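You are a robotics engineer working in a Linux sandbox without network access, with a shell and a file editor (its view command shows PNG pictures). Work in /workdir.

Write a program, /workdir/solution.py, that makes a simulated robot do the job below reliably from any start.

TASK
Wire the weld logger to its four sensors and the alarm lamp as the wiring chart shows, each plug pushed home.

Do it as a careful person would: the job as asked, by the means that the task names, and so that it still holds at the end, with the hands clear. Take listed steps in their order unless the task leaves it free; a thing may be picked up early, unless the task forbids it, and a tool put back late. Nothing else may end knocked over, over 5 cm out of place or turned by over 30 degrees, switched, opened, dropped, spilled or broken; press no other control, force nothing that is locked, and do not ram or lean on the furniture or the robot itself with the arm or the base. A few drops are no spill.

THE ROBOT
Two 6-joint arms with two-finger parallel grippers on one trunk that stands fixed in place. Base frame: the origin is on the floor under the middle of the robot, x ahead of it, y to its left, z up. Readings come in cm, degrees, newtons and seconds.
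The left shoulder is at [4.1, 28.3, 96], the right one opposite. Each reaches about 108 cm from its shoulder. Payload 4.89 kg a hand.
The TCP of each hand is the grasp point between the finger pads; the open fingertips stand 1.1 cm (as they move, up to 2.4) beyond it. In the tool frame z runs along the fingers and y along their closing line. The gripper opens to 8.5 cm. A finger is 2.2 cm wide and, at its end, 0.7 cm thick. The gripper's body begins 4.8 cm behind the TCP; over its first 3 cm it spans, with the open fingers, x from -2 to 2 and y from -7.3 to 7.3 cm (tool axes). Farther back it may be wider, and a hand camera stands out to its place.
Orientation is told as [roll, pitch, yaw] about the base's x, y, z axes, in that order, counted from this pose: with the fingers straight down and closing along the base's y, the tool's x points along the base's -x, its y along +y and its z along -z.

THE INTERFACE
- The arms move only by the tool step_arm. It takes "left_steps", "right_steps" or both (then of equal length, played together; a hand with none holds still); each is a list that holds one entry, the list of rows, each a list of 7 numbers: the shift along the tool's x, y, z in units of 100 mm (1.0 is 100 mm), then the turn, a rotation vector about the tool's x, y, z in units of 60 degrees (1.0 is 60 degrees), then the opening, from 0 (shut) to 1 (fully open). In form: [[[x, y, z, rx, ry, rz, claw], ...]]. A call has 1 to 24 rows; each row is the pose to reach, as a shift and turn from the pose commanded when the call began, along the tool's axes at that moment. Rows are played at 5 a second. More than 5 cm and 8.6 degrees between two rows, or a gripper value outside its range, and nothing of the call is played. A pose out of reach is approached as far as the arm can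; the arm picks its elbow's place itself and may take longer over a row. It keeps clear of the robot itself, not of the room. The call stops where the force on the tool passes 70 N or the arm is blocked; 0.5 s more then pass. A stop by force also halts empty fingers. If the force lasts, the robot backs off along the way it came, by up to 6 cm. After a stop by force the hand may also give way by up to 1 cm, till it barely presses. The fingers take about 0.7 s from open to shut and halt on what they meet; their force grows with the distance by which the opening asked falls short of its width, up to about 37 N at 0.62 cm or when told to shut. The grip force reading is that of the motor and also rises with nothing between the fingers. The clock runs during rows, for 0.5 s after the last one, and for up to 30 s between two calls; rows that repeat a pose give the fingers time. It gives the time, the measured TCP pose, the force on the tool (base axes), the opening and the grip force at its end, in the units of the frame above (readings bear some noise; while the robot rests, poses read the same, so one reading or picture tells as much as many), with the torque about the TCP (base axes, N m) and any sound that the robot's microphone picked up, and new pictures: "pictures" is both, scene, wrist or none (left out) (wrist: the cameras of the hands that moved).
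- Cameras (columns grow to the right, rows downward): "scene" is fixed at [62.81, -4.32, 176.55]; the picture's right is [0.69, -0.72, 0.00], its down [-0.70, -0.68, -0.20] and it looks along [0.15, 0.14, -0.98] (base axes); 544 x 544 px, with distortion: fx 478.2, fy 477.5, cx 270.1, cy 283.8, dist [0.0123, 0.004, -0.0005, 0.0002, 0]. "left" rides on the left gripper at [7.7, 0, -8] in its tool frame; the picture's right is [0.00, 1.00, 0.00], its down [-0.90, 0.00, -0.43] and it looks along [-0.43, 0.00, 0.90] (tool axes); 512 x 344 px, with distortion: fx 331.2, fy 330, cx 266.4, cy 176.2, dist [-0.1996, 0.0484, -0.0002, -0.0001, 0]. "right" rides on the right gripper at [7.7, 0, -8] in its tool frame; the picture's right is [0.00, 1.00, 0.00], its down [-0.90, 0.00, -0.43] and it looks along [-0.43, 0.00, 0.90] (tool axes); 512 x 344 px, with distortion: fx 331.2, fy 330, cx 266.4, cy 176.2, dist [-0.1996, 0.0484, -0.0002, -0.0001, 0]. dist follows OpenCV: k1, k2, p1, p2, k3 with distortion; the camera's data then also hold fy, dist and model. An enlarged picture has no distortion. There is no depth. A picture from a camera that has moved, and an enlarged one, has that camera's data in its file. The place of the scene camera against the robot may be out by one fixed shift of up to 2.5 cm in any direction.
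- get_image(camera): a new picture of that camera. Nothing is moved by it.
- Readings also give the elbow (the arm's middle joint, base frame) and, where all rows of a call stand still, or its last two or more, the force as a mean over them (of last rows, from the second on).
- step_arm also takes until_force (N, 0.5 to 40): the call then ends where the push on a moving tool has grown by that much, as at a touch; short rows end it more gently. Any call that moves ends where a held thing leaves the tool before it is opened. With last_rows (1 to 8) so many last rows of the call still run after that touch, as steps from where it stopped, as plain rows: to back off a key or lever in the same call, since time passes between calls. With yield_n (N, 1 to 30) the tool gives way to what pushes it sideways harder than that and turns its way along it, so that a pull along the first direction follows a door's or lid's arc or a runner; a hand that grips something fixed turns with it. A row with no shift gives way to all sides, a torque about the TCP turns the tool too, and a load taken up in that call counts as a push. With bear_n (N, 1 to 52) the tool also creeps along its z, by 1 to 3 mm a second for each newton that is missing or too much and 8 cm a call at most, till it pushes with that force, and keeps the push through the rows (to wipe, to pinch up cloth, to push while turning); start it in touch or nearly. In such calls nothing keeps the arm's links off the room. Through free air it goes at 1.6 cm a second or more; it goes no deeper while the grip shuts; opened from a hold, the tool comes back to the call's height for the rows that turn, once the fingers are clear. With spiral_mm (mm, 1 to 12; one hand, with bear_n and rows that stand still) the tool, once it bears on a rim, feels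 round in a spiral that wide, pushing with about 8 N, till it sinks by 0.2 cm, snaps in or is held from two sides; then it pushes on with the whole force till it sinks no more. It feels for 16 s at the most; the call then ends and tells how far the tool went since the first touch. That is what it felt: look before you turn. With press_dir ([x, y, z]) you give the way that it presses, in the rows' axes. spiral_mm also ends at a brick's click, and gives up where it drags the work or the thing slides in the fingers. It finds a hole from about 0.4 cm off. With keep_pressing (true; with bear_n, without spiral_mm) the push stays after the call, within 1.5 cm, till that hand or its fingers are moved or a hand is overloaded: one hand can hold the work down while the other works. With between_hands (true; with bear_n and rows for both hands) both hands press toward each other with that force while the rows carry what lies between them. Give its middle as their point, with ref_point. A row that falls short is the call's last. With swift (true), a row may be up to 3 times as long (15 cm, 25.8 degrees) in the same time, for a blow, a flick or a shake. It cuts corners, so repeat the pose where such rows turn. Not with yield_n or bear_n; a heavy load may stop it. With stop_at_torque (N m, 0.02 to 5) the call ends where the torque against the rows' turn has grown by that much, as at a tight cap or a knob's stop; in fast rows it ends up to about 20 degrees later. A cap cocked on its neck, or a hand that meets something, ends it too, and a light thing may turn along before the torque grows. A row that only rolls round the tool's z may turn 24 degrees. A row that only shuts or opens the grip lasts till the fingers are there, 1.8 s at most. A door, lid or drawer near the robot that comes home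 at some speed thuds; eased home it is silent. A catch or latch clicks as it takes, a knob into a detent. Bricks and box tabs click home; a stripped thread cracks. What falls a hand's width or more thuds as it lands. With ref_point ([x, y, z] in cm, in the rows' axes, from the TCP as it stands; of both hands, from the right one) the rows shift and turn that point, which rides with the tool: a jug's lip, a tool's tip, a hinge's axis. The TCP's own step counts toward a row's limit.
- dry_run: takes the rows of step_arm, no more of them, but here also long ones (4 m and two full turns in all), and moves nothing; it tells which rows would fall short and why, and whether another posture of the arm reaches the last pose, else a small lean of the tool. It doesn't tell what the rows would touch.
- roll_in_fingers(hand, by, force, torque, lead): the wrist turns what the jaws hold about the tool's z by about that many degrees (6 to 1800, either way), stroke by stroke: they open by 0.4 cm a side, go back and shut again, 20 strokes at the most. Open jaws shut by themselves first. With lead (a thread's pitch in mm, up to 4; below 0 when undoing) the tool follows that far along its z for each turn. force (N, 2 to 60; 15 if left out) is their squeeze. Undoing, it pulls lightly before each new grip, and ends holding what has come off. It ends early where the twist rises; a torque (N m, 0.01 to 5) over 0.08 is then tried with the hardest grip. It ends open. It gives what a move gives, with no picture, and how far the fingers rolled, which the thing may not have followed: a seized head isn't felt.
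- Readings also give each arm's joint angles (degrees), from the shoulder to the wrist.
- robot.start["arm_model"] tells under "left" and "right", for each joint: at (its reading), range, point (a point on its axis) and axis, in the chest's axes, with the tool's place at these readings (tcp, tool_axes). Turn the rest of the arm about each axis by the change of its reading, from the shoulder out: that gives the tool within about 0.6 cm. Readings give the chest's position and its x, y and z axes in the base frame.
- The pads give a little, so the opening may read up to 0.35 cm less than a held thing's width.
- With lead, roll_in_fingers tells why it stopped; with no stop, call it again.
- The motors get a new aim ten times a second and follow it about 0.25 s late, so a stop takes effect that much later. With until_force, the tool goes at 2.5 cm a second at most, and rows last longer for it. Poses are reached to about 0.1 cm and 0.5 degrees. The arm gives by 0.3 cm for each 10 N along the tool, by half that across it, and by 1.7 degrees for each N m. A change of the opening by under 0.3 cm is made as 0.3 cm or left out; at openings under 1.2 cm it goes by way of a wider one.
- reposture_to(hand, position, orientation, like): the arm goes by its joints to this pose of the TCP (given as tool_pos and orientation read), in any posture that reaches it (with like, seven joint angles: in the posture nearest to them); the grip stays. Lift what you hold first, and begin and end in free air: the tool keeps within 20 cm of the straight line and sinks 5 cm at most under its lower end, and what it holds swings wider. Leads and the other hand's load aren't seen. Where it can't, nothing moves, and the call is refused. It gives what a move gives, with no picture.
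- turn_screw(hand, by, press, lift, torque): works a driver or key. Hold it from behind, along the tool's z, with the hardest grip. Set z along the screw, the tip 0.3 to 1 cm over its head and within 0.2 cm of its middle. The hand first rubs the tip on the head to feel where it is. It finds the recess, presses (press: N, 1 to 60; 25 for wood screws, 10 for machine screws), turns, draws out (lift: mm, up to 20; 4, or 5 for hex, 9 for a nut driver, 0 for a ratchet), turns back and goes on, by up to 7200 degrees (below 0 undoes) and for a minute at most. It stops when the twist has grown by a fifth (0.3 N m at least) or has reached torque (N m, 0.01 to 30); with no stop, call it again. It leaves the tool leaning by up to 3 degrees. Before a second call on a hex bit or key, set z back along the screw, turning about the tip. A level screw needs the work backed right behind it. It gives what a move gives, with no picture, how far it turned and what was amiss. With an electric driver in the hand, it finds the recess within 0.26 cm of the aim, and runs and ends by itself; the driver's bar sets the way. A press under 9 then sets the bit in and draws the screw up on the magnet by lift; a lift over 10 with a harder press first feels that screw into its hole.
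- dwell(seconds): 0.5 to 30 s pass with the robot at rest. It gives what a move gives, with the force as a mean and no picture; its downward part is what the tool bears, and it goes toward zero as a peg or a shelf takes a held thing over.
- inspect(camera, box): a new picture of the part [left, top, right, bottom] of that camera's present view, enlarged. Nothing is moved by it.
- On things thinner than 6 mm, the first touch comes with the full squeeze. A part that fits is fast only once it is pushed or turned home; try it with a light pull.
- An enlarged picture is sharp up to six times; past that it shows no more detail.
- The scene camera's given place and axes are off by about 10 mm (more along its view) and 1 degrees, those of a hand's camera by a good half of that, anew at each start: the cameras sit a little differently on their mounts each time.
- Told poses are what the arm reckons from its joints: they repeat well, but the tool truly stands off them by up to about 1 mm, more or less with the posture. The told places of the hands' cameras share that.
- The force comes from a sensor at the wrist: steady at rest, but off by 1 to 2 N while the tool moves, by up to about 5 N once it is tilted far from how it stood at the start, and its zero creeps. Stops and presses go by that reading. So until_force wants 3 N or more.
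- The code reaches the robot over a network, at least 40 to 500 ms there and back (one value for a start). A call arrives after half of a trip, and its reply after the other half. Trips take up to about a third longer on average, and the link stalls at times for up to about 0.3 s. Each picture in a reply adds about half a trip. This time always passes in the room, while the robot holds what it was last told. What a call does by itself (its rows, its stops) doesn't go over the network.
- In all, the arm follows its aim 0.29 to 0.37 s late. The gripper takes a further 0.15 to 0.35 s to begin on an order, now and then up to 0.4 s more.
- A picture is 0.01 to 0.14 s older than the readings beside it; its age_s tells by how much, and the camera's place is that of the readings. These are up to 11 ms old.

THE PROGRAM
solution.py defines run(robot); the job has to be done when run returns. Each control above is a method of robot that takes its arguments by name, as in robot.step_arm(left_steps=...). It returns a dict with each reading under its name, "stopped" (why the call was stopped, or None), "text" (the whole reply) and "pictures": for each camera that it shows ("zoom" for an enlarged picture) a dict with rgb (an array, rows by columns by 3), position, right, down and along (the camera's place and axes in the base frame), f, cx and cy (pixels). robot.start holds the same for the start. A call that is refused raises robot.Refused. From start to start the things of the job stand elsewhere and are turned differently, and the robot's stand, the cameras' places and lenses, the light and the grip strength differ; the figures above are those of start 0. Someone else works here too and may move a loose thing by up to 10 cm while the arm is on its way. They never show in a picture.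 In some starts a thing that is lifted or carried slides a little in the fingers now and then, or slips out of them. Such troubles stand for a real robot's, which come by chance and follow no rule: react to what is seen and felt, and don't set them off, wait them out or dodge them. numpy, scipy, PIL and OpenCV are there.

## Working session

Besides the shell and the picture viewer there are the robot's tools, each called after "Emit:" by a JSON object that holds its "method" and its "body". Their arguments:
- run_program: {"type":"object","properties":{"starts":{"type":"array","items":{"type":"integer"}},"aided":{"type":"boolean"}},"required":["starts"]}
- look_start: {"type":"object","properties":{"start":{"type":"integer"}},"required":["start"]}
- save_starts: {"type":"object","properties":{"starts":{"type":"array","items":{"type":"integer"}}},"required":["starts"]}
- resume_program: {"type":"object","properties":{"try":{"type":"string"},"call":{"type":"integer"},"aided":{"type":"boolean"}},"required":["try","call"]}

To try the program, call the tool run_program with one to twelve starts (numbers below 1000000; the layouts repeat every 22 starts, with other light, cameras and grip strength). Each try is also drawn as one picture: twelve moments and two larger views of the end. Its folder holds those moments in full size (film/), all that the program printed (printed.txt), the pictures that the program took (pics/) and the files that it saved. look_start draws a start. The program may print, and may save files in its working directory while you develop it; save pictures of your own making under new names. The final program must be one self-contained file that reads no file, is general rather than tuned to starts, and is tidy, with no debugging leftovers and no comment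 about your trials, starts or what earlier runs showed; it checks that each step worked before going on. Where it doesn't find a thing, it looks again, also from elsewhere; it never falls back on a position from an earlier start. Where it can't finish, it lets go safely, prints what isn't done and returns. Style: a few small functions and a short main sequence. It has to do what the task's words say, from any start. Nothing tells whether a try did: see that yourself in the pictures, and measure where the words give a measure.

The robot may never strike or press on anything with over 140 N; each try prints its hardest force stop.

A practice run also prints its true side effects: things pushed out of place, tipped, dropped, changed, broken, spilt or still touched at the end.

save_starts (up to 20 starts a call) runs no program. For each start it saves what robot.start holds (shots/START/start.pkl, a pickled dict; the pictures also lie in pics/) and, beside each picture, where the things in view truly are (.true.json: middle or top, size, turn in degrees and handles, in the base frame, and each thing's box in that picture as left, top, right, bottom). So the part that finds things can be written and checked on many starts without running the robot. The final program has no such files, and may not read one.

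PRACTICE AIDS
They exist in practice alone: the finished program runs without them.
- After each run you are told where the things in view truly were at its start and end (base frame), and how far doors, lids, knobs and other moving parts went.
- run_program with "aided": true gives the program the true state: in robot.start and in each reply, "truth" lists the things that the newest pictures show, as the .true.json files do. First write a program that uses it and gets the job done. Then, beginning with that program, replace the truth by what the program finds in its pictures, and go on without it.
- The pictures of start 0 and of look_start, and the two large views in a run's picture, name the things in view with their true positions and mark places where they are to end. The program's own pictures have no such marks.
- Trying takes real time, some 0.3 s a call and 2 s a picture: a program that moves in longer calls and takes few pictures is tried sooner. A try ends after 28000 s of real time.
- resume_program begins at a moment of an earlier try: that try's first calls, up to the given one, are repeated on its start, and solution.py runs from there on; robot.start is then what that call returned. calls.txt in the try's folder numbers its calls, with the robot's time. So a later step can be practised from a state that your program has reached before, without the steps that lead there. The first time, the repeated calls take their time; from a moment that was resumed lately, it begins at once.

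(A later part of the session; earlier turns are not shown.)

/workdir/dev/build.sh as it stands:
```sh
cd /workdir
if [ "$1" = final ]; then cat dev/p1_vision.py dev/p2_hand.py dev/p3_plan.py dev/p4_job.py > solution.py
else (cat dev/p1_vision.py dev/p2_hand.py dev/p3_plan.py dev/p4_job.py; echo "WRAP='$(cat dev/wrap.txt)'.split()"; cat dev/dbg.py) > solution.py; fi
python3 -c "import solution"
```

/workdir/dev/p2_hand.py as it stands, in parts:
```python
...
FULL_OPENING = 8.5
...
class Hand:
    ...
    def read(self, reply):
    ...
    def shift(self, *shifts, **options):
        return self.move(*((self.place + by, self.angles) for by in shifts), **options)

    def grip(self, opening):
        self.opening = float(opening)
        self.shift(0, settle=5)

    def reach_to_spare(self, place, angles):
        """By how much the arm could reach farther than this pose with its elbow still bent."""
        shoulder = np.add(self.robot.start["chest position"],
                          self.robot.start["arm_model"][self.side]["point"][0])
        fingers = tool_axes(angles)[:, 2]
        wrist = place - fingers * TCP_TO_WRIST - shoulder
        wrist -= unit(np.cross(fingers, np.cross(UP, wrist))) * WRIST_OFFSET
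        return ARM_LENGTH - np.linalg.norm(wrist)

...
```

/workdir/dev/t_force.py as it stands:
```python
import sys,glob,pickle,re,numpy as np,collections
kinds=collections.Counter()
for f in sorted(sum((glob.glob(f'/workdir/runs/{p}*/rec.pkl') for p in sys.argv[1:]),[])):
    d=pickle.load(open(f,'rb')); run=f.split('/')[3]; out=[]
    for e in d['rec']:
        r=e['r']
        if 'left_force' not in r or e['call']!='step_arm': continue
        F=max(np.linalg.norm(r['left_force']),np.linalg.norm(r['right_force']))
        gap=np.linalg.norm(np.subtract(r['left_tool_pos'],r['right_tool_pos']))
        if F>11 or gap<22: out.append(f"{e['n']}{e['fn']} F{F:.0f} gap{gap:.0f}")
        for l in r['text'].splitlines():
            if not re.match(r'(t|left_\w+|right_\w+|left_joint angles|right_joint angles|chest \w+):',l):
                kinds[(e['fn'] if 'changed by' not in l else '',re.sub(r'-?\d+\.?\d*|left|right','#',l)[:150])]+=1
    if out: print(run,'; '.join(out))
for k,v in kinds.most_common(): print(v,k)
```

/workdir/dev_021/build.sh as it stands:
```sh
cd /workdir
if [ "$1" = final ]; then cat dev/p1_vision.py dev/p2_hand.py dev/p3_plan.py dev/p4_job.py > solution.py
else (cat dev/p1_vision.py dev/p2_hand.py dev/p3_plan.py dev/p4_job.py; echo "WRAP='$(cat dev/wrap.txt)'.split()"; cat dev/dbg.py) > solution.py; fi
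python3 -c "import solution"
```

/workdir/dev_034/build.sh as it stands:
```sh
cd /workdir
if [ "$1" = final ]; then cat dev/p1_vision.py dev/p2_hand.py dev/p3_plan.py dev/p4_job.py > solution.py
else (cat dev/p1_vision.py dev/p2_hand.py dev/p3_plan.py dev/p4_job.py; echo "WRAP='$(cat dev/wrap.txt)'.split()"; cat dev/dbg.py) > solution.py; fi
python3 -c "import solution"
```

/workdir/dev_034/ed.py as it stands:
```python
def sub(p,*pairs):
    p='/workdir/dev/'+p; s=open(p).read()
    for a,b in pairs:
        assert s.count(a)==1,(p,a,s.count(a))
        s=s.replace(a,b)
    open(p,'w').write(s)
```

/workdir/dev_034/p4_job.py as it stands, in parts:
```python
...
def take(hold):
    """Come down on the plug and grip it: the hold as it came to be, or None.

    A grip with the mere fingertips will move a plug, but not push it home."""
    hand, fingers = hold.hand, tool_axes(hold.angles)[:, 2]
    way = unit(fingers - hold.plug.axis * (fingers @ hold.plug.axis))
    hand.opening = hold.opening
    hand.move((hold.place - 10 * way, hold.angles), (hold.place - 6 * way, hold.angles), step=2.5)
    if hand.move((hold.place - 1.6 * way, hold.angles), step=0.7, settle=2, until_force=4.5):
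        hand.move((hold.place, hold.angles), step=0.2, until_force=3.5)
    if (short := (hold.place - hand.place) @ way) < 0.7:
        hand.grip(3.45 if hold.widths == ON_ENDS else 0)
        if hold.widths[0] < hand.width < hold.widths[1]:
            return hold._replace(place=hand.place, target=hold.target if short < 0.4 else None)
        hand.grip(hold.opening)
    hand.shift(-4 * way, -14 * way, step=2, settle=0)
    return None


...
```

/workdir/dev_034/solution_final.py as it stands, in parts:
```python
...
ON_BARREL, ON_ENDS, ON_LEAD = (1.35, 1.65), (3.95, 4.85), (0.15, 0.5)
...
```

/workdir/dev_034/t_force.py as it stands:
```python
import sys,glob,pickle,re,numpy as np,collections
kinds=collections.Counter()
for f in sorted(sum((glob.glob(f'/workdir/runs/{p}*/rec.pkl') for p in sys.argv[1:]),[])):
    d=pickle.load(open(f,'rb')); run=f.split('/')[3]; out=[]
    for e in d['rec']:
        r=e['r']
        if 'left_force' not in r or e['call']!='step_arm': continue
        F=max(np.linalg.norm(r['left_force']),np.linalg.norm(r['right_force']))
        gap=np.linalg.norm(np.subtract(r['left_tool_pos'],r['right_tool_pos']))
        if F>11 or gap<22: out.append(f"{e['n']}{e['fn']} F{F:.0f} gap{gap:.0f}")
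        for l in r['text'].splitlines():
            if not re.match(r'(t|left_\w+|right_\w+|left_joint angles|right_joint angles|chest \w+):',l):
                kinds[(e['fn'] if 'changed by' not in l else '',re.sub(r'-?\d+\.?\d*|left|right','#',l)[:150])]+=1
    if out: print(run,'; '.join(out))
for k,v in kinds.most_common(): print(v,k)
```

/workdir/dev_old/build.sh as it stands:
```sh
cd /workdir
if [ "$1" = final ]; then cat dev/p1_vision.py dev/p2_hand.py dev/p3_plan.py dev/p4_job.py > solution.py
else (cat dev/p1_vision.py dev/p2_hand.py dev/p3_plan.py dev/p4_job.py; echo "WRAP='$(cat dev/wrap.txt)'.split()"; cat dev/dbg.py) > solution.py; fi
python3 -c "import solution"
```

```bash
cd /workdir/dev && python3 - <<'E'
from ed import sub
sub('p2_hand.py',('''        self.shift(0, settle=5)

''','''        self.shift(0, settle=5)

    def pinch(self, opening):
        """Close in short steps, so that a finger that rides up a slope does so gently."""
        self.opening = opening
        openings = np.linspace(self.width, opening, 8)[1:].tolist() + [opening] * 4
        rows = [[0] * 6 + [value / FULL_OPENING] for value in openings]
        self.read(self.robot.step_arm(**{self.side + "_steps": [rows]}))

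'''))
sub('p4_job.py',('''        hand.grip(3.45 if hold.widths == ON_ENDS else 0)
''','''        if hold.widths == ON_ENDS:
            hand.pinch(3.45)
        else:
            hand.grip(0)
'''))
E
cd /workdir && sh dev/build.sh && cat dev/dbg.py && python3 dev/t_end2.py 032 033 031 030 && ls runs | tail -5
```

```text
# ---- development only
import pickle, time, sys
np.set_printoptions(precision=2, suppress=True, linewidth=200)
SNAP = False; T = [0]; REC = []; CUR = ['']; NC = [0]; LINES = []
def _say(*a):
    LINES.append(' '.join(str(x) for x in a))
def _fmt(x):
    if isinstance(x, Hold): return f"Hold({'end' if x.widths[0]>3 else 'side' if x.widths[0]>1 else 'fish' if x.lead is None else 'lead%d' % (len(x.lead)/2)} {x.hand.side[0]} {x.plug.colour} {x.plug.centre[:2].round(1)} sc{x.plug.score:.2f} ang{x.angles.round(0)} w{x.opening:.1f} s{(x.place-x.plug.centre)@x.plug.axis:.1f} z{x.place[2]:.2f} -> {x.target} c{x.cost:.1f})"
    if isinstance(x, Plug): return f"{x.colour[0]}({x.centre[0]:.1f},{x.centre[1]:.1f},{x.centre[2]:.1f},{yaw_of(x.axis):.0f},{x.score:.2f})"
    if isinstance(x, (View, Hand)): return ''
    if isinstance(x, (list, tuple)): return ' '.join(_fmt(y) for y in x)
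    if isinstance(x, float): return '%.2f' % x
    return str(x)
def _wrap(name):
    if name not in globals(): return
    f = globals()[name]
    def g(*a, **k):
        old = CUR[0]; CUR[0] = name; t = time.process_time()
        r = f(*a, **k); CUR[0] = old
        _say(f"[{NC[0]} t{T[0]:.0f}] {name}: {_fmt(r)}" + (f" cpu{time.process_time()-t:.0f}" if time.process_time()-t > 3 else ''))
        if name == 'take' and r is None: _say('   width', [e['r'].get(a[0].hand.side+'_width') for e in REC[-4:]], 'z', [e['r'].get(a[0].hand.side+'_tool_pos',[0,0,0])[2] for e in REC[-4:]])
        if name == 'look_at_seats': _say(list(a[0].home))
        if name == 'find_row': _say(a[0].row.pose, [h.mount for h in a[0].hands])
        if name in ('take', 'plug_in') and SNAP: a[-1].hand.view()
        return r
    globals()[name] = g
for _n in WRAP: _wrap(_n)
class _Spy:
    def __init__(s, robot): s._r = robot; s.start = robot.start; s.Refused = robot.Refused
    def __getattr__(s, n):
        f = getattr(s._r, n)
        def g(**k):
            NC[0] += 1
            r = f(**k)
            T[0] = r.get('t', T[0])
            heard = [l for l in r['text'].splitlines() if 'heard' in l]
            side = 'left' if 'left_steps' in k else 'right'
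            if r.get('stopped') or heard: _say(f"   [{NC[0]}] {CUR[0]} {n} stop={str(r.get('stopped'))[11:75]} {heard} p={r.get(side+'_tool_pos')} f={r.get(side+'_force')} w={r.get(side+'_width')}")
            REC.append(dict(n=NC[0], fn=CUR[0], call=n, side=k.get('camera', side), opts={a: b for a, b in k.items() if 'steps' not in a}, r=r))
            return r
        return g
_run = run; JOBS = []
_init = Job.__init__
def _i(s, robot): _init(s, robot); JOBS.append(s)
Job.__init__ = _i
def run(robot):
    try: _run(_Spy(robot))
    finally:
        j = JOBS[0]
        open('log.txt', 'w').write('\n'.join(LINES) + '\n')
        pickle.dump(dict(rec=REC, start=robot.start, row=j.row.pose if j.row else None, mounts={h.side: h.mount for h in j.hands}, hues={h.side: h.bench_hue for h in j.hands}), open('rec.pkl', 'wb'))
        print('home', len(j.home), 'calls', NC[0])

_fit = fit_outline
def fit_outline(*a):
    r = _fit(*a); g = a[1]
    _say('   outline tip', r.centre + TIP * r.axis - g.centre - TIP * g.axis, 'rise %.1f sc %.2f' % (np.degrees(np.arcsin(r.axis[2])), r.score))
    return r
-1 0 36 held 36 lost 1 Fz max 7.3
0 0.05 37 held 36 lost 0 Fz max 12.9
0.05 0.1 10 held 8 lost 0 Fz max 5.2
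0.2 0.3 1 held 1 lost 0 Fz max 3.3
(0.02, 3.43, 12.9, 0.73, '033_start176', 41, False)
(0.06, 3.45, 1.2, 0.55, '033_start177', 210, False)
(0.08, 3.47, 4.7, 0.49, '032_start145', 211, False)
(0.28, 4.4, 3.3, 0.02, '031_start137', 166, False)
035_start220
035_start221
036_start221
037_start221
038_start221
```

Emit:
{"method": "run_program", "body": {"starts": [222,223,224,225,226,227,228,229,230,231,232,243]}}

```text
start 222: the program ran to its end; ended at 751 s after 303 calls; force stops 0; side effects: none; picture: runs/039_start222/film.png
truly, at the start (base frame, cm): red lead middle [60.7, 28.8, 74.4]; red plug middle [61.1, 12.1, 74.7], turned 160.0 degrees; red plug middle [64.3, 12.9, 74.7], turned -169.0 degrees; blue lead middle [72.7, 14.7, 74.5]; blue plug middle [73.2, -1.5, 74.7], turned 12.0 degrees; blue plug middle [77.1, -1.1, 74.7], turned 167.0 degrees; green lead middle [68.2, 22.9, 74.4]; green plug middle [75.3, 7.8, 74.7], turned -154.0 degrees; green plug middle [78.5, 10.1, 74.7], turned -149.0 degrees; yellow lead middle [63.6, -26.9, 74.3]; yellow plug middle [61.4, -10.5, 74.7], turned 11.0 degrees; yellow plug middle [65.4, -10.4, 74.7], turned 65.0 degrees; white lead middle [83.6, -35.8, 74.3]; white plug middle [79.9, -21.7, 74.7], turned 77.0 degrees; white plug middle [83.1, -19.2, 74.7], turned 47.0 degrees
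truly, at the end (base frame, cm): red lead middle [72.3, 15.7, 75.6]; red plug middle [84.2, 32.0, 77.6], turned 94.0 degrees; red plug middle [84.2, -0.5, 77.6], turned -141.0 degrees; blue lead middle [69.7, 6.9, 75.8]; blue plug middle [84.2, -8.5, 77.6], turned 96.0 degrees; blue plug middle [84.2, 22.5, 77.6], turned 135.0 degrees; green lead middle [68.1, 9.4, 75.2]; green plug middle [84.2, 3.5, 77.6], turned -96.0 degrees; green plug middle [84.2, 13.0, 77.6], turned 111.0 degrees; yellow lead middle [71.0, -23.1, 75.2]; yellow plug middle [84.2, -12.5, 77.6], turned -73.0 degrees; yellow plug middle [84.2, -22.0, 77.6], turned -87.0 degrees; white lead middle [76.3, -21.7, 77.1]; white plug middle [84.2, -4.5, 77.6], turned -87.0 degrees; white plug middle [84.2, -31.5, 77.6], turned -71.0 degrees
home 10 calls 303

start 223: the program ran to its end; ended at 827 s after 334 calls; force stops 0; side effects: none; picture: runs/039_start223/film.png
truly, at the start (base frame, cm): red lead middle [61.5, 32.8, 74.3]; red plug middle [63.3, 16.3, 74.7], turned -174.0 degrees; red plug middle [67.2, 17.2, 74.7], turned 177.0 degrees; blue lead middle [74.9, 17.1, 74.3]; blue plug middle [71.9, 2.6, 74.7], turned -25.0 degrees; blue plug middle [75.3, 0.5, 74.7], turned 80.0 degrees; green lead middle [83.2, 26.9, 74.3]; green plug middle [78.5, 12.0, 74.7], turned -16.0 degrees; green plug middle [82.0, 10.1, 74.7], turned -18.0 degrees; yellow lead middle [61.3, -21.5, 74.3]; yellow plug middle [64.7, -5.2, 74.7], turned -18.0 degrees; yellow plug middle [68.5, -6.5, 74.7], turned -18.0 degrees; white lead middle [80.1, -29.0, 74.3]; white plug middle [76.8, -13.5, 74.7], turned 41.0 degrees; white plug middle [80.6, -12.2, 74.7], turned 25.0 degrees
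truly, at the end (base frame, cm): red lead middle [72.1, 15.9, 75.6]; red plug middle [84.2, 32.0, 77.6], turned 102.0 degrees; red plug middle [84.2, -0.5, 77.6], turned 109.0 degrees; blue lead middle [72.2, 6.7, 75.5]; blue plug middle [84.2, 22.5, 77.6], turned 95.0 degrees; blue plug middle [84.2, -8.5, 77.6], turned -131.0 degrees; green lead middle [71.7, 15.4, 75.2]; green plug middle [84.2, 13.0, 77.6], turned -94.0 degrees; green plug middle [84.2, 3.5, 77.6], turned -93.0 degrees; yellow lead middle [68.6, -18.5, 75.3]; yellow plug middle [84.2, -22.0, 77.6], turned -89.0 degrees; yellow plug middle [84.2, -12.5, 77.6], turned 74.0 degrees; white lead middle [78.2, -18.1, 76.0]; white plug middle [84.2, -4.5, 77.6], turned -75.0 degrees; white plug middle [84.2, -31.5, 77.6], turned 86.0 degrees
home 10 calls 334

start 224: the program ran to its end; ended at 1052 s after 376 calls; force stops 0; side effects: none; picture: runs/039_start224/film.png
truly, at the start (base frame, cm): red lead middle [69.2, 19.7, 74.3]; red plug middle [66.8, 3.3, 74.7], turned 80.0 degrees; red plug middle [70.8, 3.2, 74.7], turned 162.0 degrees; blue lead middle [83.6, 8.1, 74.4]; blue plug middle [77.4, -6.3, 74.7], turned -1.0 degrees; blue plug middle [81.2, -8.9, 74.7], turned -16.0 degrees; green lead middle [86.0, 18.6, 74.4]; green plug middle [83.4, 1.9, 74.7], turned 175.0 degrees; green plug middle [89.7, 2.3, 74.7], turned 169.0 degrees; yellow lead middle [78.0, -44.2, 74.5]; yellow plug middle [69.3, -30.2, 74.7], turned -144.0 degrees; yellow plug middle [74.3, -28.4, 74.7], turned -162.0 degrees; white lead middle [85.4, -36.7, 74.3]; white plug middle [79.1, -21.5, 74.7], turned -163.0 degrees; white plug middle [83.2, -20.1, 74.7], turned 30.0 degrees
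truly, at the end (base frame, cm): red lead middle [77.1, 5.5, 76.3]; red plug middle [89.2, 22.0, 77.6], turned 97.0 degrees; red plug middle [89.2, -10.5, 77.6], turned -96.0 degrees; blue lead middle [81.9, -0.5, 76.3]; blue plug middle [89.2, -18.5, 77.6], turned 94.0 degrees; blue plug middle [89.2, 12.5, 77.6], turned -93.0 degrees; green lead middle [76.4, 4.3, 75.4]; green plug middle [89.2, 3.0, 77.5], turned 107.0 degrees; green plug middle [89.2, -6.5, 77.6], turned 112.0 degrees; yellow lead middle [73.7, -27.7, 75.6]; yellow plug middle [89.2, -32.0, 77.6], turned 148.0 degrees; yellow plug middle [89.2, -22.5, 77.5], turned -96.0 degrees; white lead middle [74.3, -27.9, 75.7]; white plug middle [89.2, -14.5, 77.6], turned -71.0 degrees; white plug middle [89.2, -41.5, 77.6], turned 42.0 degrees
home 10 calls 376

start 225: the program ran to its end; ended at 855 s after 323 calls; force stops 0; side effects: none; picture: runs/039_start225/film.png
truly, at the start (base frame, cm): red lead middle [69.4, 32.8, 74.4]; red plug middle [61.9, 17.8, 74.7], turned 145.0 degrees; red plug middle [65.0, 17.2, 74.7], turned 163.0 degrees; blue lead middle [71.4, 25.0, 74.4]; blue plug middle [67.5, 9.2, 74.7], turned 166.0 degrees; blue plug middle [71.1, 8.2, 74.7], turned 173.0 degrees; green lead middle [84.3, 36.3, 74.3]; green plug middle [80.1, 22.0, 74.7], turned -24.0 degrees; green plug middle [83.3, 19.6, 74.7], turned -10.0 degrees; yellow lead middle [65.1, -16.7, 74.3]; yellow plug middle [64.2, -0.1, 74.7], turned 6.0 degrees; yellow plug middle [68.3, -0.4, 74.7], turned 60.0 degrees; white lead middle [79.9, -28.1, 74.3]; white plug middle [75.2, -12.9, 74.7], turned 46.0 degrees; white plug middle [78.9, -11.3, 74.7], turned 30.0 degrees
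truly, at the end (base frame, cm): red lead middle [72.8, 20.8, 75.7]; red plug middle [84.2, 37.0, 77.6], turned 92.0 degrees; red plug middle [84.2, 4.5, 77.6], turned 90.0 degrees; blue lead middle [75.8, 14.0, 76.7]; blue plug middle [84.2, -3.5, 77.6], turned 89.0 degrees; blue plug middle [84.2, 27.5, 77.6], turned 101.0 degrees; green lead middle [72.3, 20.3, 75.2]; green plug middle [84.2, 18.0, 77.6], turned 91.0 degrees; green plug middle [84.2, 8.5, 77.6], turned 91.0 degrees; yellow lead middle [69.7, -15.8, 75.3]; yellow plug middle [84.2, -7.5, 77.6], turned -78.0 degrees; yellow plug middle [84.2, -17.0, 77.6], turned 85.0 degrees; white lead middle [72.3, -13.4, 75.6]; white plug middle [84.2, -26.5, 77.6], turned 52.0 degrees; white plug middle [84.2, 0.5, 77.6], turned 76.0 degrees
home 10 calls 323

start 226: the program ran to its end; ended at 827 s after 322 calls; force stops 0; side effects: none; picture: runs/039_start226/film.png
truly, at the start (base frame, cm): red lead middle [73.4, 14.4, 74.3]; red plug middle [71.1, -2.4, 74.7], turned 40.0 degrees; red plug middle [75.1, -1.6, 74.7], turned 21.0 degrees; blue lead middle [57.4, 20.4, 72.3]; blue plug middle [64.3, 5.7, 74.8], turned -142.0 degrees; blue plug middle [67.7, 8.2, 74.7], turned -143.0 degrees; green lead middle [74.8, 26.4, 74.4]; green plug middle [79.7, 9.8, 74.8], turned -147.0 degrees; green plug middle [83.9, 13.4, 74.7], turned 22.0 degrees; yellow lead middle [62.0, -31.9, 74.3]; yellow plug middle [64.4, -15.4, 74.7], turned 6.0 degrees; yellow plug middle [68.3, -16.6, 74.7], turned -10.0 degrees; white lead middle [72.1, -29.1, 74.3]; white plug middle [76.0, -13.1, 74.7], turned 156.0 degrees; white plug middle [79.7, -14.3, 74.7], turned 14.0 degrees
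truly, at the end (base frame, cm): red lead middle [72.9, 15.7, 75.7]; red plug middle [84.2, -0.5, 77.5], turned 95.0 degrees; red plug middle [84.2, 32.0, 77.6], turned 113.0 degrees; blue lead middle [72.0, 7.6, 75.5]; blue plug middle [84.2, 22.5, 77.6], turned -90.0 degrees; blue plug middle [84.2, -8.5, 77.6], turned -101.0 degrees; green lead middle [74.5, 15.7, 76.0]; green plug middle [84.2, 13.0, 77.6], turned -90.0 degrees; green plug middle [84.2, 3.5, 77.6], turned 93.0 degrees; yellow lead middle [68.6, -18.0, 75.3]; yellow plug middle [84.2, -22.0, 77.6], turned -84.0 degrees; yellow plug middle [84.2, -12.5, 77.6], turned -84.0 degrees; white lead middle [70.2, -19.1, 75.3]; white plug middle [84.2, -4.5, 77.6], turned -60.0 degrees; white plug middle [84.2, -31.5, 77.5], turned 31.0 degrees
home 10 calls 322

start 227: the program ran to its end; ended at 968 s after 375 calls; force stops 0; side effects: none; picture: runs/039_start227/film.png
truly, at the start (base frame, cm): red lead middle [61.2, 15.3, 74.4]; red plug middle [61.2, -1.1, 74.7], turned -176.0 degrees; red plug middle [63.7, -1.1, 74.7], turned -171.0 degrees; blue lead middle [67.9, 8.7, 74.3]; blue plug middle [74.2, -6.6, 74.7], turned 28.0 degrees; blue plug middle [77.7, -4.8, 74.7], turned 41.0 degrees; green lead middle [72.3, 21.8, 74.3]; green plug middle [76.5, 5.7, 74.7], turned 62.0 degrees; green plug middle [80.2, 7.1, 74.7], turned 36.0 degrees; yellow lead middle [62.5, -31.4, 74.3]; yellow plug middle [63.8, -14.8, 74.7], turned -1.0 degrees; yellow plug middle [67.7, -15.6, 74.7], turned 53.0 degrees; white lead middle [78.9, -36.2, 74.3]; white plug middle [78.4, -19.6, 74.7], turned 30.0 degrees; white plug middle [82.4, -20.0, 74.7], turned 10.0 degrees
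truly, at the end (base frame, cm): red lead middle [74.2, 10.0, 76.4]; red plug middle [84.2, -5.5, 77.6], turned 90.0 degrees; red plug middle [84.2, 27.0, 77.6], turned 129.0 degrees; blue lead middle [71.3, 2.3, 75.5]; blue plug middle [84.2, 17.5, 77.6], turned 107.0 degrees; blue plug middle [84.2, -13.5, 77.6], turned -97.0 degrees; green lead middle [71.1, 9.0, 75.4]; green plug middle [84.2, 8.0, 77.6], turned -142.0 degrees; green plug middle [84.2, -1.5, 77.6], turned 117.0 degrees; yellow lead middle [68.8, -22.5, 75.5]; yellow plug middle [84.2, -27.0, 77.6], turned -56.0 degrees; yellow plug middle [84.2, -17.5, 77.5], turned 45.0 degrees; white lead middle [71.5, -23.0, 75.6]; white plug middle [84.2, -36.5, 77.6], turned 83.0 degrees; white plug middle [84.2, -9.5, 77.6], turned 90.0 degrees
home 10 calls 375

start 228: the program ran to its end; ended at 860 s after 330 calls; force stops 0; side effects: none; picture: runs/039_start228/film.png
truly, at the start (base frame, cm): red lead middle [71.5, 25.2, 74.6]; red plug middle [69.1, 8.3, 74.7], turned 172.0 degrees; red plug middle [72.2, 9.7, 74.7], turned -164.0 degrees; blue lead middle [68.8, 35.1, 74.3]; blue plug middle [67.9, 18.6, 74.7], turned 119.0 degrees; blue plug middle [72.2, 18.7, 74.7], turned 4.0 degrees; green lead middle [80.5, 24.1, 74.3]; green plug middle [78.3, 8.0, 74.7], turned 2.0 degrees; green plug middle [82.3, 7.4, 74.7], turned -2.0 degrees; yellow lead middle [59.5, -17.5, 74.0]; yellow plug middle [62.1, -1.1, 74.7], turned -16.0 degrees; yellow plug middle [66.0, -2.2, 74.7], turned -16.0 degrees; white lead middle [81.1, -21.9, 74.3]; white plug middle [75.6, -7.0, 74.7], turned 52.0 degrees; white plug middle [79.1, -5.2, 74.7], turned 35.0 degrees
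truly, at the end (base frame, cm): red lead middle [72.4, 25.5, 75.9]; red plug middle [84.2, 9.5, 77.6], turned 87.0 degrees; red plug middle [84.2, 42.0, 77.6], turned 88.0 degrees; blue lead middle [71.6, 17.2, 75.7]; blue plug middle [84.2, 32.5, 77.6], turned -96.0 degrees; blue plug middle [84.2, 1.5, 77.6], turned 114.0 degrees; green lead middle [68.7, 19.4, 75.4]; green plug middle [84.2, 23.0, 77.6], turned -93.0 degrees; green plug middle [84.2, 13.5, 77.6], turned 88.0 degrees; yellow lead middle [72.6, -13.9, 75.5]; yellow plug middle [84.2, -12.0, 77.6], turned -90.0 degrees; yellow plug middle [84.2, -2.5, 77.6], turned -91.0 degrees; white lead middle [76.8, -12.3, 75.3]; white plug middle [84.2, -21.5, 77.6], turned -89.0 degrees; white plug middle [84.2, 5.5, 77.6], turned -86.0 degrees
home 10 calls 330

start 229: the program ran to its end; ended at 798 s after 305 calls; force stops 0; side effects: none; picture: runs/039_start229/film.png
truly, at the start (base frame, cm): red lead middle [67.0, 25.7, 74.4]; red plug middle [61.4, 9.9, 74.8], turned 176.0 degrees; red plug middle [65.8, 9.3, 74.8], turned 176.0 degrees; blue lead middle [69.7, 13.7, 74.4]; blue plug middle [76.3, -1.5, 74.7], turned -149.0 degrees; blue plug middle [79.7, 0.5, 74.7], turned -150.0 degrees; green lead middle [70.4, 15.0, 74.5]; green plug middle [66.7, -0.9, 74.7], turned 58.0 degrees; green plug middle [70.1, 1.1, 74.7], turned 48.0 degrees; yellow lead middle [63.2, -26.0, 74.3]; yellow plug middle [63.6, -9.4, 74.7], turned 12.0 degrees; yellow plug middle [67.6, -9.9, 74.7], turned 152.0 degrees; white lead middle [70.3, -29.2, 74.3]; white plug middle [74.3, -13.0, 74.7], turned -11.0 degrees; white plug middle [78.0, -14.5, 74.7], turned -14.0 degrees
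truly, at the end (base frame, cm): red lead middle [74.4, 15.0, 75.7]; red plug middle [84.2, 32.0, 77.6], turned -95.0 degrees; red plug middle [84.2, -0.5, 77.6], turned -94.0 degrees; blue lead middle [76.1, 7.5, 76.3]; blue plug middle [84.2, -8.5, 77.6], turned 93.0 degrees; blue plug middle [84.2, 22.5, 77.6], turned 92.0 degrees; green lead middle [70.8, 13.9, 75.4]; green plug middle [84.2, 13.0, 77.6], turned -100.0 degrees; green plug middle [84.2, 3.5, 77.6], turned 92.0 degrees; yellow lead middle [70.2, -21.1, 75.2]; yellow plug middle [84.2, -22.0, 77.6], turned -76.0 degrees; yellow plug middle [84.2, -12.5, 77.6], turned 86.0 degrees; white lead middle [69.4, -18.8, 75.4]; white plug middle [84.2, -4.5, 77.6], turned 78.0 degrees; white plug middle [84.2, -31.5, 77.6], turned -78.0 degrees
home 10 calls 305

start 230: the program ran to its end; ended at 973 s after 369 calls; force stops 0; side effects: none; picture: runs/039_start230/film.png
truly, at the start (base frame, cm): red lead middle [67.4, 20.0, 74.3]; red plug middle [64.5, 5.3, 74.7], turned -6.0 degrees; red plug middle [68.0, 3.3, 74.7], turned 133.0 degrees; blue lead middle [72.1, 31.7, 74.4]; blue plug middle [70.0, 14.4, 74.7], turned 4.0 degrees; blue plug middle [72.6, 16.3, 74.7], turned 169.0 degrees; green lead middle [73.3, 21.3, 74.8]; green plug middle [75.0, 7.4, 74.7], turned 170.0 degrees; green plug middle [78.5, 4.4, 74.7], turned 16.0 degrees; yellow lead middle [59.6, -21.8, 74.1]; yellow plug middle [61.2, -5.3, 74.7], turned -13.0 degrees; yellow plug middle [65.1, -6.2, 74.7], turned -13.0 degrees; white lead middle [82.3, -21.3, 74.3]; white plug middle [76.4, -6.7, 74.7], turned 59.0 degrees; white plug middle [79.8, -4.7, 74.7], turned 38.0 degrees
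truly, at the end (base frame, cm): red lead middle [73.4, 19.1, 76.0]; red plug middle [84.2, 37.0, 77.6], turned -98.0 degrees; red plug middle [84.2, 4.5, 77.5], turned 167.0 degrees; blue lead middle [72.0, 12.6, 75.8]; blue plug middle [84.2, 27.5, 77.5], turned 107.0 degrees; blue plug middle [84.2, -3.5, 77.6], turned 96.0 degrees; green lead middle [68.7, 12.6, 75.5]; green plug middle [84.2, 8.5, 77.6], turned 85.0 degrees; green plug middle [84.2, 18.0, 77.6], turned 68.0 degrees; yellow lead middle [70.2, -16.8, 75.4]; yellow plug middle [84.2, -17.0, 77.6], turned -89.0 degrees; yellow plug middle [84.2, -7.5, 77.6], turned -81.0 degrees; white lead middle [79.2, -16.4, 75.2]; white plug middle [84.2, -26.5, 77.6], turned -82.0 degrees; white plug middle [84.2, 0.5, 77.6], turned 87.0 degrees
home 10 calls 369

start 231: the program ran to its end; ended at 998 s after 352 calls; force stops 0; side effects: none; picture: runs/039_start231/film.png
truly, at the start (base frame, cm): red lead middle [63.8, 21.8, 73.0]; red plug middle [65.9, 5.6, 74.8], turned -160.0 degrees; red plug middle [70.2, 6.9, 74.7], turned -161.0 degrees; blue lead middle [61.2, 9.7, 70.2]; blue plug middle [67.5, -3.4, 74.8], turned 26.0 degrees; blue plug middle [70.8, -1.1, 74.9], turned 172.0 degrees; green lead middle [81.3, 5.1, 74.3]; green plug middle [77.5, -11.1, 74.7], turned 33.0 degrees; green plug middle [81.5, -11.6, 74.7], turned 9.0 degrees; yellow lead middle [71.9, -46.2, 74.3]; yellow plug middle [72.2, -29.6, 74.7], turned 2.0 degrees; yellow plug middle [76.2, -30.2, 74.7], turned 57.0 degrees; white lead middle [80.2, -37.8, 74.3]; white plug middle [81.2, -21.3, 74.7], turned 25.0 degrees; white plug middle [85.1, -22.0, 74.7], turned 6.0 degrees
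truly, at the end (base frame, cm): red lead middle [77.7, 6.0, 75.8]; red plug middle [89.2, 22.0, 77.6], turned -90.0 degrees; red plug middle [89.2, -10.4, 77.6], turned -90.0 degrees; blue lead middle [78.8, -2.8, 76.2]; blue plug middle [89.2, 12.5, 77.6], turned 89.0 degrees; blue plug middle [89.2, -18.4, 77.6], turned -87.0 degrees; green lead middle [74.4, 1.1, 75.2]; green plug middle [89.2, 3.0, 77.6], turned -99.0 degrees; green plug middle [89.2, -6.5, 77.6], turned 99.0 degrees; yellow lead middle [78.3, -19.4, 75.9]; yellow plug middle [89.2, -31.9, 77.7], turned -131.0 degrees; yellow plug middle [89.2, -22.5, 77.6], turned -67.0 degrees; white lead middle [74.4, -28.1, 75.3]; white plug middle [89.2, -14.5, 77.6], turned -51.0 degrees; white plug middle [89.2, -41.4, 77.6], turned -86.0 degrees
home 10 calls 352

start 232: the program ran to its end; ended at 790 s after 314 calls; force stops 0; side effects: none; picture: runs/039_start232/film.png
truly, at the start (base frame, cm): red lead middle [62.2, 18.8, 74.3]; red plug middle [62.0, 2.2, 74.7], turned 21.0 degrees; red plug middle [66.0, 2.6, 74.7], turned 24.0 degrees; blue lead middle [65.5, 31.3, 74.3]; blue plug middle [69.1, 15.1, 74.7], turned 23.0 degrees; blue plug middle [72.8, 16.4, 74.7], turned 92.0 degrees; green lead middle [80.6, 23.2, 74.3]; green plug middle [79.5, 7.1, 74.7], turned 5.0 degrees; green plug middle [83.5, 6.6, 74.7], turned 1.0 degrees; yellow lead middle [67.7, -29.3, 74.3]; yellow plug middle [66.3, -12.8, 74.7], turned 8.0 degrees; yellow plug middle [70.3, -12.9, 74.7], turned 62.0 degrees; white lead middle [81.1, -27.7, 74.3]; white plug middle [75.7, -12.0, 74.7], turned 47.0 degrees; white plug middle [79.6, -11.2, 74.7], turned 28.0 degrees
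truly, at the end (base frame, cm): red lead middle [72.3, 15.8, 75.7]; red plug middle [84.2, 32.0, 77.6], turned 120.0 degrees; red plug middle [84.2, -0.5, 77.6], turned 98.0 degrees; blue lead middle [69.9, 7.0, 75.5]; blue plug middle [84.2, -8.5, 77.6], turned 114.0 degrees; blue plug middle [84.2, 22.5, 77.6], turned 114.0 degrees; green lead middle [68.8, 9.9, 75.2]; green plug middle [84.2, 13.0, 77.6], turned 94.0 degrees; green plug middle [84.2, 3.5, 77.6], turned 92.0 degrees; yellow lead middle [68.7, -18.5, 75.4]; yellow plug middle [84.2, -22.0, 77.6], turned 82.0 degrees; yellow plug middle [84.2, -12.5, 77.6], turned 82.0 degrees; white lead middle [76.5, -21.7, 75.8]; white plug middle [84.2, -4.5, 77.6], turned -85.0 degrees; white plug middle [84.2, -31.5, 77.6], turned 87.0 degrees
home 10 calls 314

start 243: the program ran to its end; ended at 888 s after 358 calls; force stops 0; side effects: none; picture: runs/039_start243/film.png
truly, at the start (base frame, cm): red lead middle [72.9, 20.2, 74.3]; red plug middle [68.5, 4.1, 74.7], turned 95.0 degrees; red plug middle [72.5, 3.6, 74.7], turned 117.0 degrees; blue lead middle [73.6, 33.7, 74.4]; blue plug middle [68.4, 17.9, 74.7], turned 125.0 degrees; blue plug middle [72.3, 17.1, 74.7], turned 164.0 degrees; green lead middle [82.9, 28.3, 74.3]; green plug middle [78.8, 13.2, 74.7], turned -12.0 degrees; green plug middle [82.4, 11.5, 74.7], turned -14.0 degrees; yellow lead middle [64.9, -23.1, 74.3]; yellow plug middle [65.7, -6.5, 74.7], turned 0.0 degrees; yellow plug middle [69.7, -7.2, 74.7], turned 55.0 degrees; white lead middle [74.7, -29.2, 74.3]; white plug middle [78.8, -13.2, 74.7], turned 14.0 degrees; white plug middle [82.5, -14.6, 74.7], turned -6.0 degrees
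truly, at the end (base frame, cm): red lead middle [70.8, 20.3, 75.5]; red plug middle [84.2, 4.5, 77.6], turned -97.0 degrees; red plug middle [84.2, 37.0, 77.6], turned -102.0 degrees; blue lead middle [72.1, 12.0, 75.4]; blue plug middle [84.2, 27.5, 77.6], turned -95.0 degrees; blue plug middle [84.2, -3.5, 77.6], turned -90.0 degrees; green lead middle [69.8, 9.1, 75.8]; green plug middle [84.2, 8.5, 77.6], turned -97.0 degrees; green plug middle [84.2, 18.0, 77.6], turned 94.0 degrees; yellow lead middle [68.5, -11.6, 75.4]; yellow plug middle [84.2, -17.0, 77.6], turned -69.0 degrees; yellow plug middle [84.2, -7.5, 77.6], turned -80.0 degrees; white lead middle [71.0, -13.3, 75.5]; white plug middle [84.2, -26.5, 77.6], turned -77.0 degrees; white plug middle [84.2, 0.5, 77.6], turned 76.0 degrees
home 10 calls 358
```

```bash
cd /workdir && python3 dev/t_end2.py 039 && python3 dev/sum.py 039 | cut -c1-220 | tail -80
```

```text
-1 0 11 held 11 lost 0 Fz max 6.1
0 0.05 10 held 10 lost 1 Fz max 6.8
0.05 0.1 4 held 4 lost 0 Fz max 4.6
===== 039Traceback (most recent call last):
  File "/workdir/dev/sum.py", line 5, in <module>
    L=open(f'/workdir/runs/{run}/log.txt').read().splitlines(); out=[]; seats=[]; last=''
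      ~~~~^^^^^^^^^^^^^^^^^^^^^^^^^^^^^^^^
FileNotFoundError: [Errno 2] No such file or directory: '/workdir/runs/039/log.txt'
```

```bash
cd /workdir && python3 dev/t_force.py 039 | grep -v "^[0-9]* (" | cut -c1-200 | tail -30
```

```text
(no output)
```

```bash
cd /workdir && python3 dev/sum.py $(ls runs | grep ^039) | cut -c1-260 | tail -90; grep -h "heard" runs/039_*/log.txt | grep -v snap | cut -c1-220 | head -20; python3 dev/t_force.py 039 | cut -c1-200 | tail -14
```

```text
233 SEATS 0.11/-0.02/.57 0.15/0.05/.60 0.20/0.04/.54 0.21/0.04/.58 0.20/0.02/.52 0.17/0.03/.59 0.17/0.03/.55 0.20/-0.00/.54 0.24/0.05/.47 0.21/0.02/.51 OUT:  CURRENT  VOLTAGE  GAS FLOW  A  B  C  D  E  WIRE SPEED  ALARM [239 press_again F] pressed [247 press_ag
329 SEATS 0.16/0.01/.57 0.19/0.02/.60 0.18/0.01/.53 0.19/-0.02/.59 0.20/0.02/.52 0.19/0.05/.62 0.17/0.07/.57 0.22/0.04/.54 0.23/0.03/.48 0.21/-0.01/.49 OUT: 
===== 039_start229

28 side l r61,10 >CURR c0.0 snap
43 side r y64,-10 >WIRE c0.0 snap
58 side r w78,-15 >ALAR c0.0 snap
74 side l g67,-1 >GAS  c0.1 snap
89 side r y74,-10 s-0.1 >E c0.2 snap
105 side l b79,0 >VOLT c0.0 snap
121 side r b74,1 >D c0.0 snap
137 side r r69,1 >B c0.0 [142 carry LOST]
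150 side l g75,3 s-1.2 >A c1.8 sc0.58 snap
166 side l r72,-5 >B c0.0 fit(-0.1,-0.1,r-4,.71) snap
183 side l w74,-15 ln-7. s0.2 >C c2.7 snap
208 SEATS 0.23/0.03/.56 0.23/0.02/.56 0.14/-0.02/.49 0.17/0.01/.53 0.23/0.02/.57 0.20/0.01/.67 0.07/0.27/.43 0.18/-0.02/.59 0.23/0.02/.52 0.21/0.02/.55 OUT:  CURRENT  VOLTAGE  GAS FLOW  A  B  C  D  E  WIRE SPEED  ALARM [214 press_again F] pressed [222 press_ag
304 SEATS 0.24/-0.01/.56 0.23/-0.01/.56 0.17/0.01/.50 0.18/0.01/.54 0.25/0.05/.56 0.22/0.03/.67 0.21/0.05/.60 0.23/0.08/.60 0.22/0.02/.52 0.18/0.01/.54 OUT: 
===== 039_start230

28 side r y61,-5 >WIRE c0.0 snap
43 side r w76,-7 >ALAR c0.0 snap
59 side l r64,5 >CURR c0.0 snap
75 side l w80,-4 ln-13. >C c1.8 snap
93 side r y67,-1 >E c0.0 snap
109 end l g75,6 c3.2 to [-2.65 -5.1
126 side l g79,3 >GAS  c0.0 snap
142 side l r68,5 >B c0.1 [147 carry LOST]
156 side l g71,2 >A c0.1 snap
172 side l r68,5 s-1.2 >B c2.1 snap
191 end l b70,14 c6.0 to [-2.38 -5.1 [196 carry F]
204 end l b72,14 c4.3 to [-3.67 -5.1
217 end l b69,9 c3.7 to [ 0.53 -5.8
231 side l b61,10 >VOLT c0.0 snap
247 side l b70,7 >D c0.0 fit(0.1,0.0,r-4,.64) snap
272 SEATS 0.22/-0.02/.57 0.14/0.06/.59 0.14/-0.02/.52 0.18/0.04/.59 0.17/0.04/.58 0.20/-0.01/.69 0.19/0.04/.61 0.23/-0.01/.56 0.16/-0.01/.52 0.14/0.02/.55 OUT:  CURRENT  VOLTAGE  GAS FLOW  A  B  C  D  E  WIRE SPEED  ALARM [278 press_again F] pressed [286 press
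368 SEATS 0.23/0.02/.60 0.15/0.08/.58 0.17/0.00/.53 0.20/0.05/.59 0.16/0.03/.58 0.16/0.02/.70 0.17/0.06/.60 0.19/0.04/.55 0.19/0.01/.52 0.16/0.03/.56 OUT: 
===== 039_start231

28 side l b68,-3 >VOLT c0.0 snap
43 side l r66,6 >CURR c0.0 snap
58 side r w85,-22 s-1.2 >ALAR c0.3 snap
74 side r g81,-11 >A c0.4 snap
90 side r y72,-30 >WIRE c0.0 snap
106 side l g78,-11 >GAS  c0.1 snap
121 side r y79,-23 >E c0.0 snap
136 side r w79,-31 s-1.8 >C c0.6 MISS[3.08, 3.08, 3.13, 3.08]
146 side r b78,-1 s-1.2 >D c3.2 MISS[3.16, 1.73, 3.13, 3.13]
158 side r w79,-31 s-1.8 >C c2.6 sc0.54 snap
174 lead8 l r79,17 c4.2 to [0. 0
187 end l b78,-1 c4.2 to [-4.52 -0.19
201 side r b73,-1 >D c0.1 snap
216 end l r80,17 c4.2 to [-7.68 -6.49
230 side r r72,10 >B c0.0 snap
255 SEATS 0.17/-0.00/.63 0.19/-0.03/.63 0.21/-0.01/.55 0.24/-0.00/.63 0.19/0.04/.62 0.16/0.02/.69 0.11/0.07/.65 0.21/0.04/.60 0.25/0.26/.46 0.18/0.03/.61 OUT:  CURRENT  VOLTAGE  GAS FLOW  A  B  C  D  E  WIRE SPEED  ALARM [261 press_again F] pressed [269 press_
351 SEATS 0.14/-0.00/.64 0.17/-0.01/.63 0.22/-0.01/.55 0.22/0.01/.62 0.20/0.07/.61 0.14/0.03/.71 0.14/0.10/.64 0.15/0.08/.61 0.22/0.12/.52 0.17/0.07/.60 OUT: 
===== 039_start232

29 side l r62,2 >CURR c0.0 snap
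44 side l b73,16 >VOLT c0.1 snap
59 end l g84,7 c3.2 to [-8.05 -0.23
72 side r w80,-11 ln-7. >ALAR c1.0 snap
87 side r w76,-15 >C c0.0 snap
103 side r y66,-13 >WIRE c0.0 snap
118 side r y72,-12 >E c0.7 to [-4.11 -0.92
131 side r y68,-13 >E c0.0 snap
147 side r b70,14 >D c0.1 snap
162 side l g80,7 ln7. >GAS  c1.2 snap
177 side l g74,3 >A c0.0 snap
192 side l r65,9 s-0.1 >B c0.6 snap
217 SEATS 0.28/-0.03/.51 0.31/-0.03/.50 0.16/-0.01/.45 0.21/-0.01/.54 0.29/0.08/.58 0.24/0.05/.68 0.22/0.09/.62 0.24/0.08/.57 0.20/0.05/.51 0.17/0.04/.56 OUT:  CURRENT  VOLTAGE  GAS FLOW  A  B  C  D  E  WIRE SPEED  ALARM [223 press_again F] pressed [231 press_
313 SEATS 0.28/0.02/.51 0.29/0.02/.50 0.18/-0.00/.46 0.19/0.00/.54 0.24/0.06/.58 0.20/0.06/.69 0.20/0.07/.60 0.21/0.10/.57 0.21/0.04/.52 0.17/0.05/.55 OUT: 
===== 039_start243

28 end l g82,12 c3.3 to [-6.15 -3.69
42 end l w83,-14 c3.5 to [-8.04 1.91
56 side r w79,-13 >ALAR c0.0 snap
71 side r y66,-6 >WIRE c0.0 snap
87 side l r73,4 >CURR c0.0 snap
102 side r y74,-8 >E c0.0 snap
117 side l b68,18 >VOLT c0.0 snap
132 lead33 l g85,9 c8.4 sc0.45 to [-19.59 20.12
148 side l b72,20 s-0.1 >D c0.3 snap
164 lead14 l g73,24 c5.2 sc0.37 to [ 6.66 10.29
177 side l r70,23 >B c0.0 snap
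193 end l g71,29 c3.3 to [-2.82 -5.1
206 side l g68,24 >GAS  c0.0 snap
221 side l g78,29 >A c0.0 snap
236 side r w72,-14 s-0.1 >C c1.9 snap
261 SEATS 0.14/0.02/.62 0.13/0.02/.61 0.20/0.03/.56 0.24/-0.00/.62 0.19/0.01/.55 0.16/0.01/.64 0.16/0.04/.60 0.19/0.03/.56 0.21/0.06/.48 0.20/0.02/.52 OUT:  CURRENT  VOLTAGE  GAS FLOW  A  B  C  D  E  WIRE SPEED  ALARM [267 press_again F] pressed [275 press_aga
357 SEATS 0.15/0.03/.64 0.15/0.07/.61 0.20/0.05/.56 0.23/0.04/.60 0.18/0.06/.54 0.16/0.05/.65 0.15/0.08/.59 0.16/0.05/.55 0.22/0.07/.49 0.21/0.03/.51 OUT: 
264 ('', '#_mean force: [#, #, #]')
264 ('', "# joints allow a turn about the tool's z of: [#, #]")
240 ('plug_in', '#_mean force: [#, #, #]')
240 ('plug_in', "# joints allow a turn about the tool's z of: [#, #]")
216 ('look_at_seats', "# joints allow a turn about the tool's z of: [#, #]")
192 ('look_at_seats', '#_mean force: [#, #, #]')
166 ('carry', "# joints allow a turn about the tool's z of: [#, #]")
120 ('plug_in', 'heard: snap')
112 ('lay_down', "# joints allow a turn about the tool's z of: [#, #]")
76 ('lay_down', '#_mean force: [#, #, #]')
16 ('look_at_lead', '#_mean force: [#, #, #]')
16 ('look_at_lead', "# joints allow a turn about the tool's z of: [#, #]")
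3 ('carry', 'stopped in row # (# hand): the held thing # the tool; the commanded pose is now the measured one')
2 ('press_again', '# hand out of reach, approached as far as the arm can: row # (row #: joint # at its end (# is at the shoulder); short by # cm and # degrees)')
```

View /workdir/runs/039_start231/film.png

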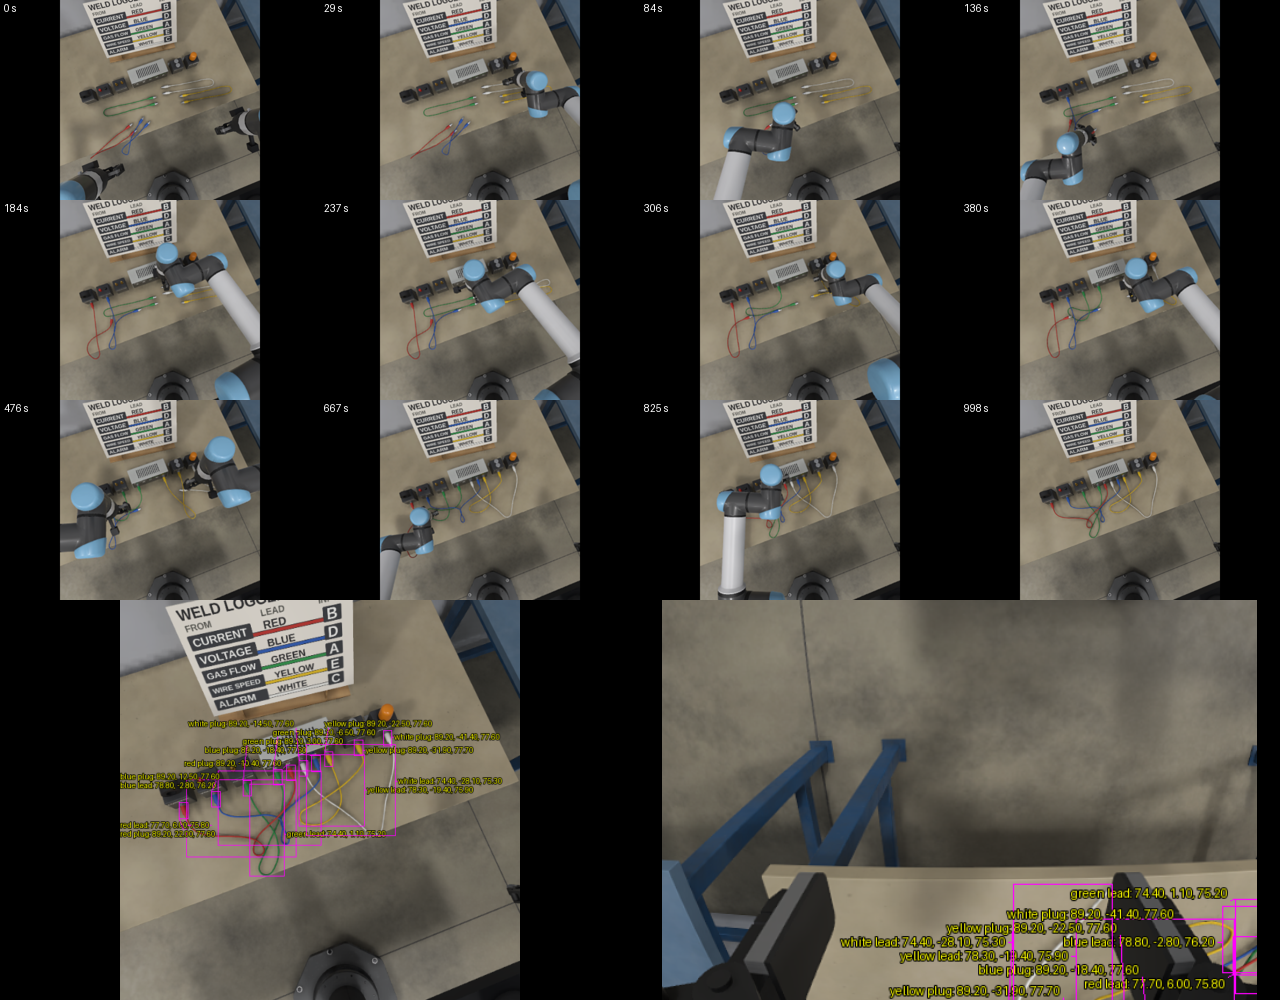

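```bash
cd /workdir && sh dev/build.sh final && md5sum solution.py && wc -l solution.py && diff dev_034/solution_final.py solution.py; grep -n "open(\|pickle\|truth\|print(" solution.py; python3 -m pyflakes solution.py 2>&1 | head; mkdir -p dev_040 && cp dev/p*.py dev_040/ && cp solution.py dev_040/solution_final.py
```

```text
0c0be003822b29065fbfc7a9ccd00554  solution.py
1198 solution.py
488a489,495
>     def pinch(self, opening):
>         """Close in short steps, so that a finger that rides up a slope does so gently."""
>         self.opening = opening
>         openings = np.linspace(self.width, opening, 8)[1:].tolist() + [opening] * 4
>         rows = [[0] * 6 + [value / FULL_OPENING] for value in openings]
>         self.read(self.robot.step_arm(**{self.side + "_steps": [rows]}))
> 
1023c1030,1033
<         hand.grip(3.45 if hold.widths == ON_ENDS else 0)
---
>         if hold.widths == ON_ENDS:
>             hand.pinch(3.45)
>         else:
>             hand.grip(0)
1198:            print("Not done: no plug is seen to be home in", name)
python3.13: No module named pyflakes
```

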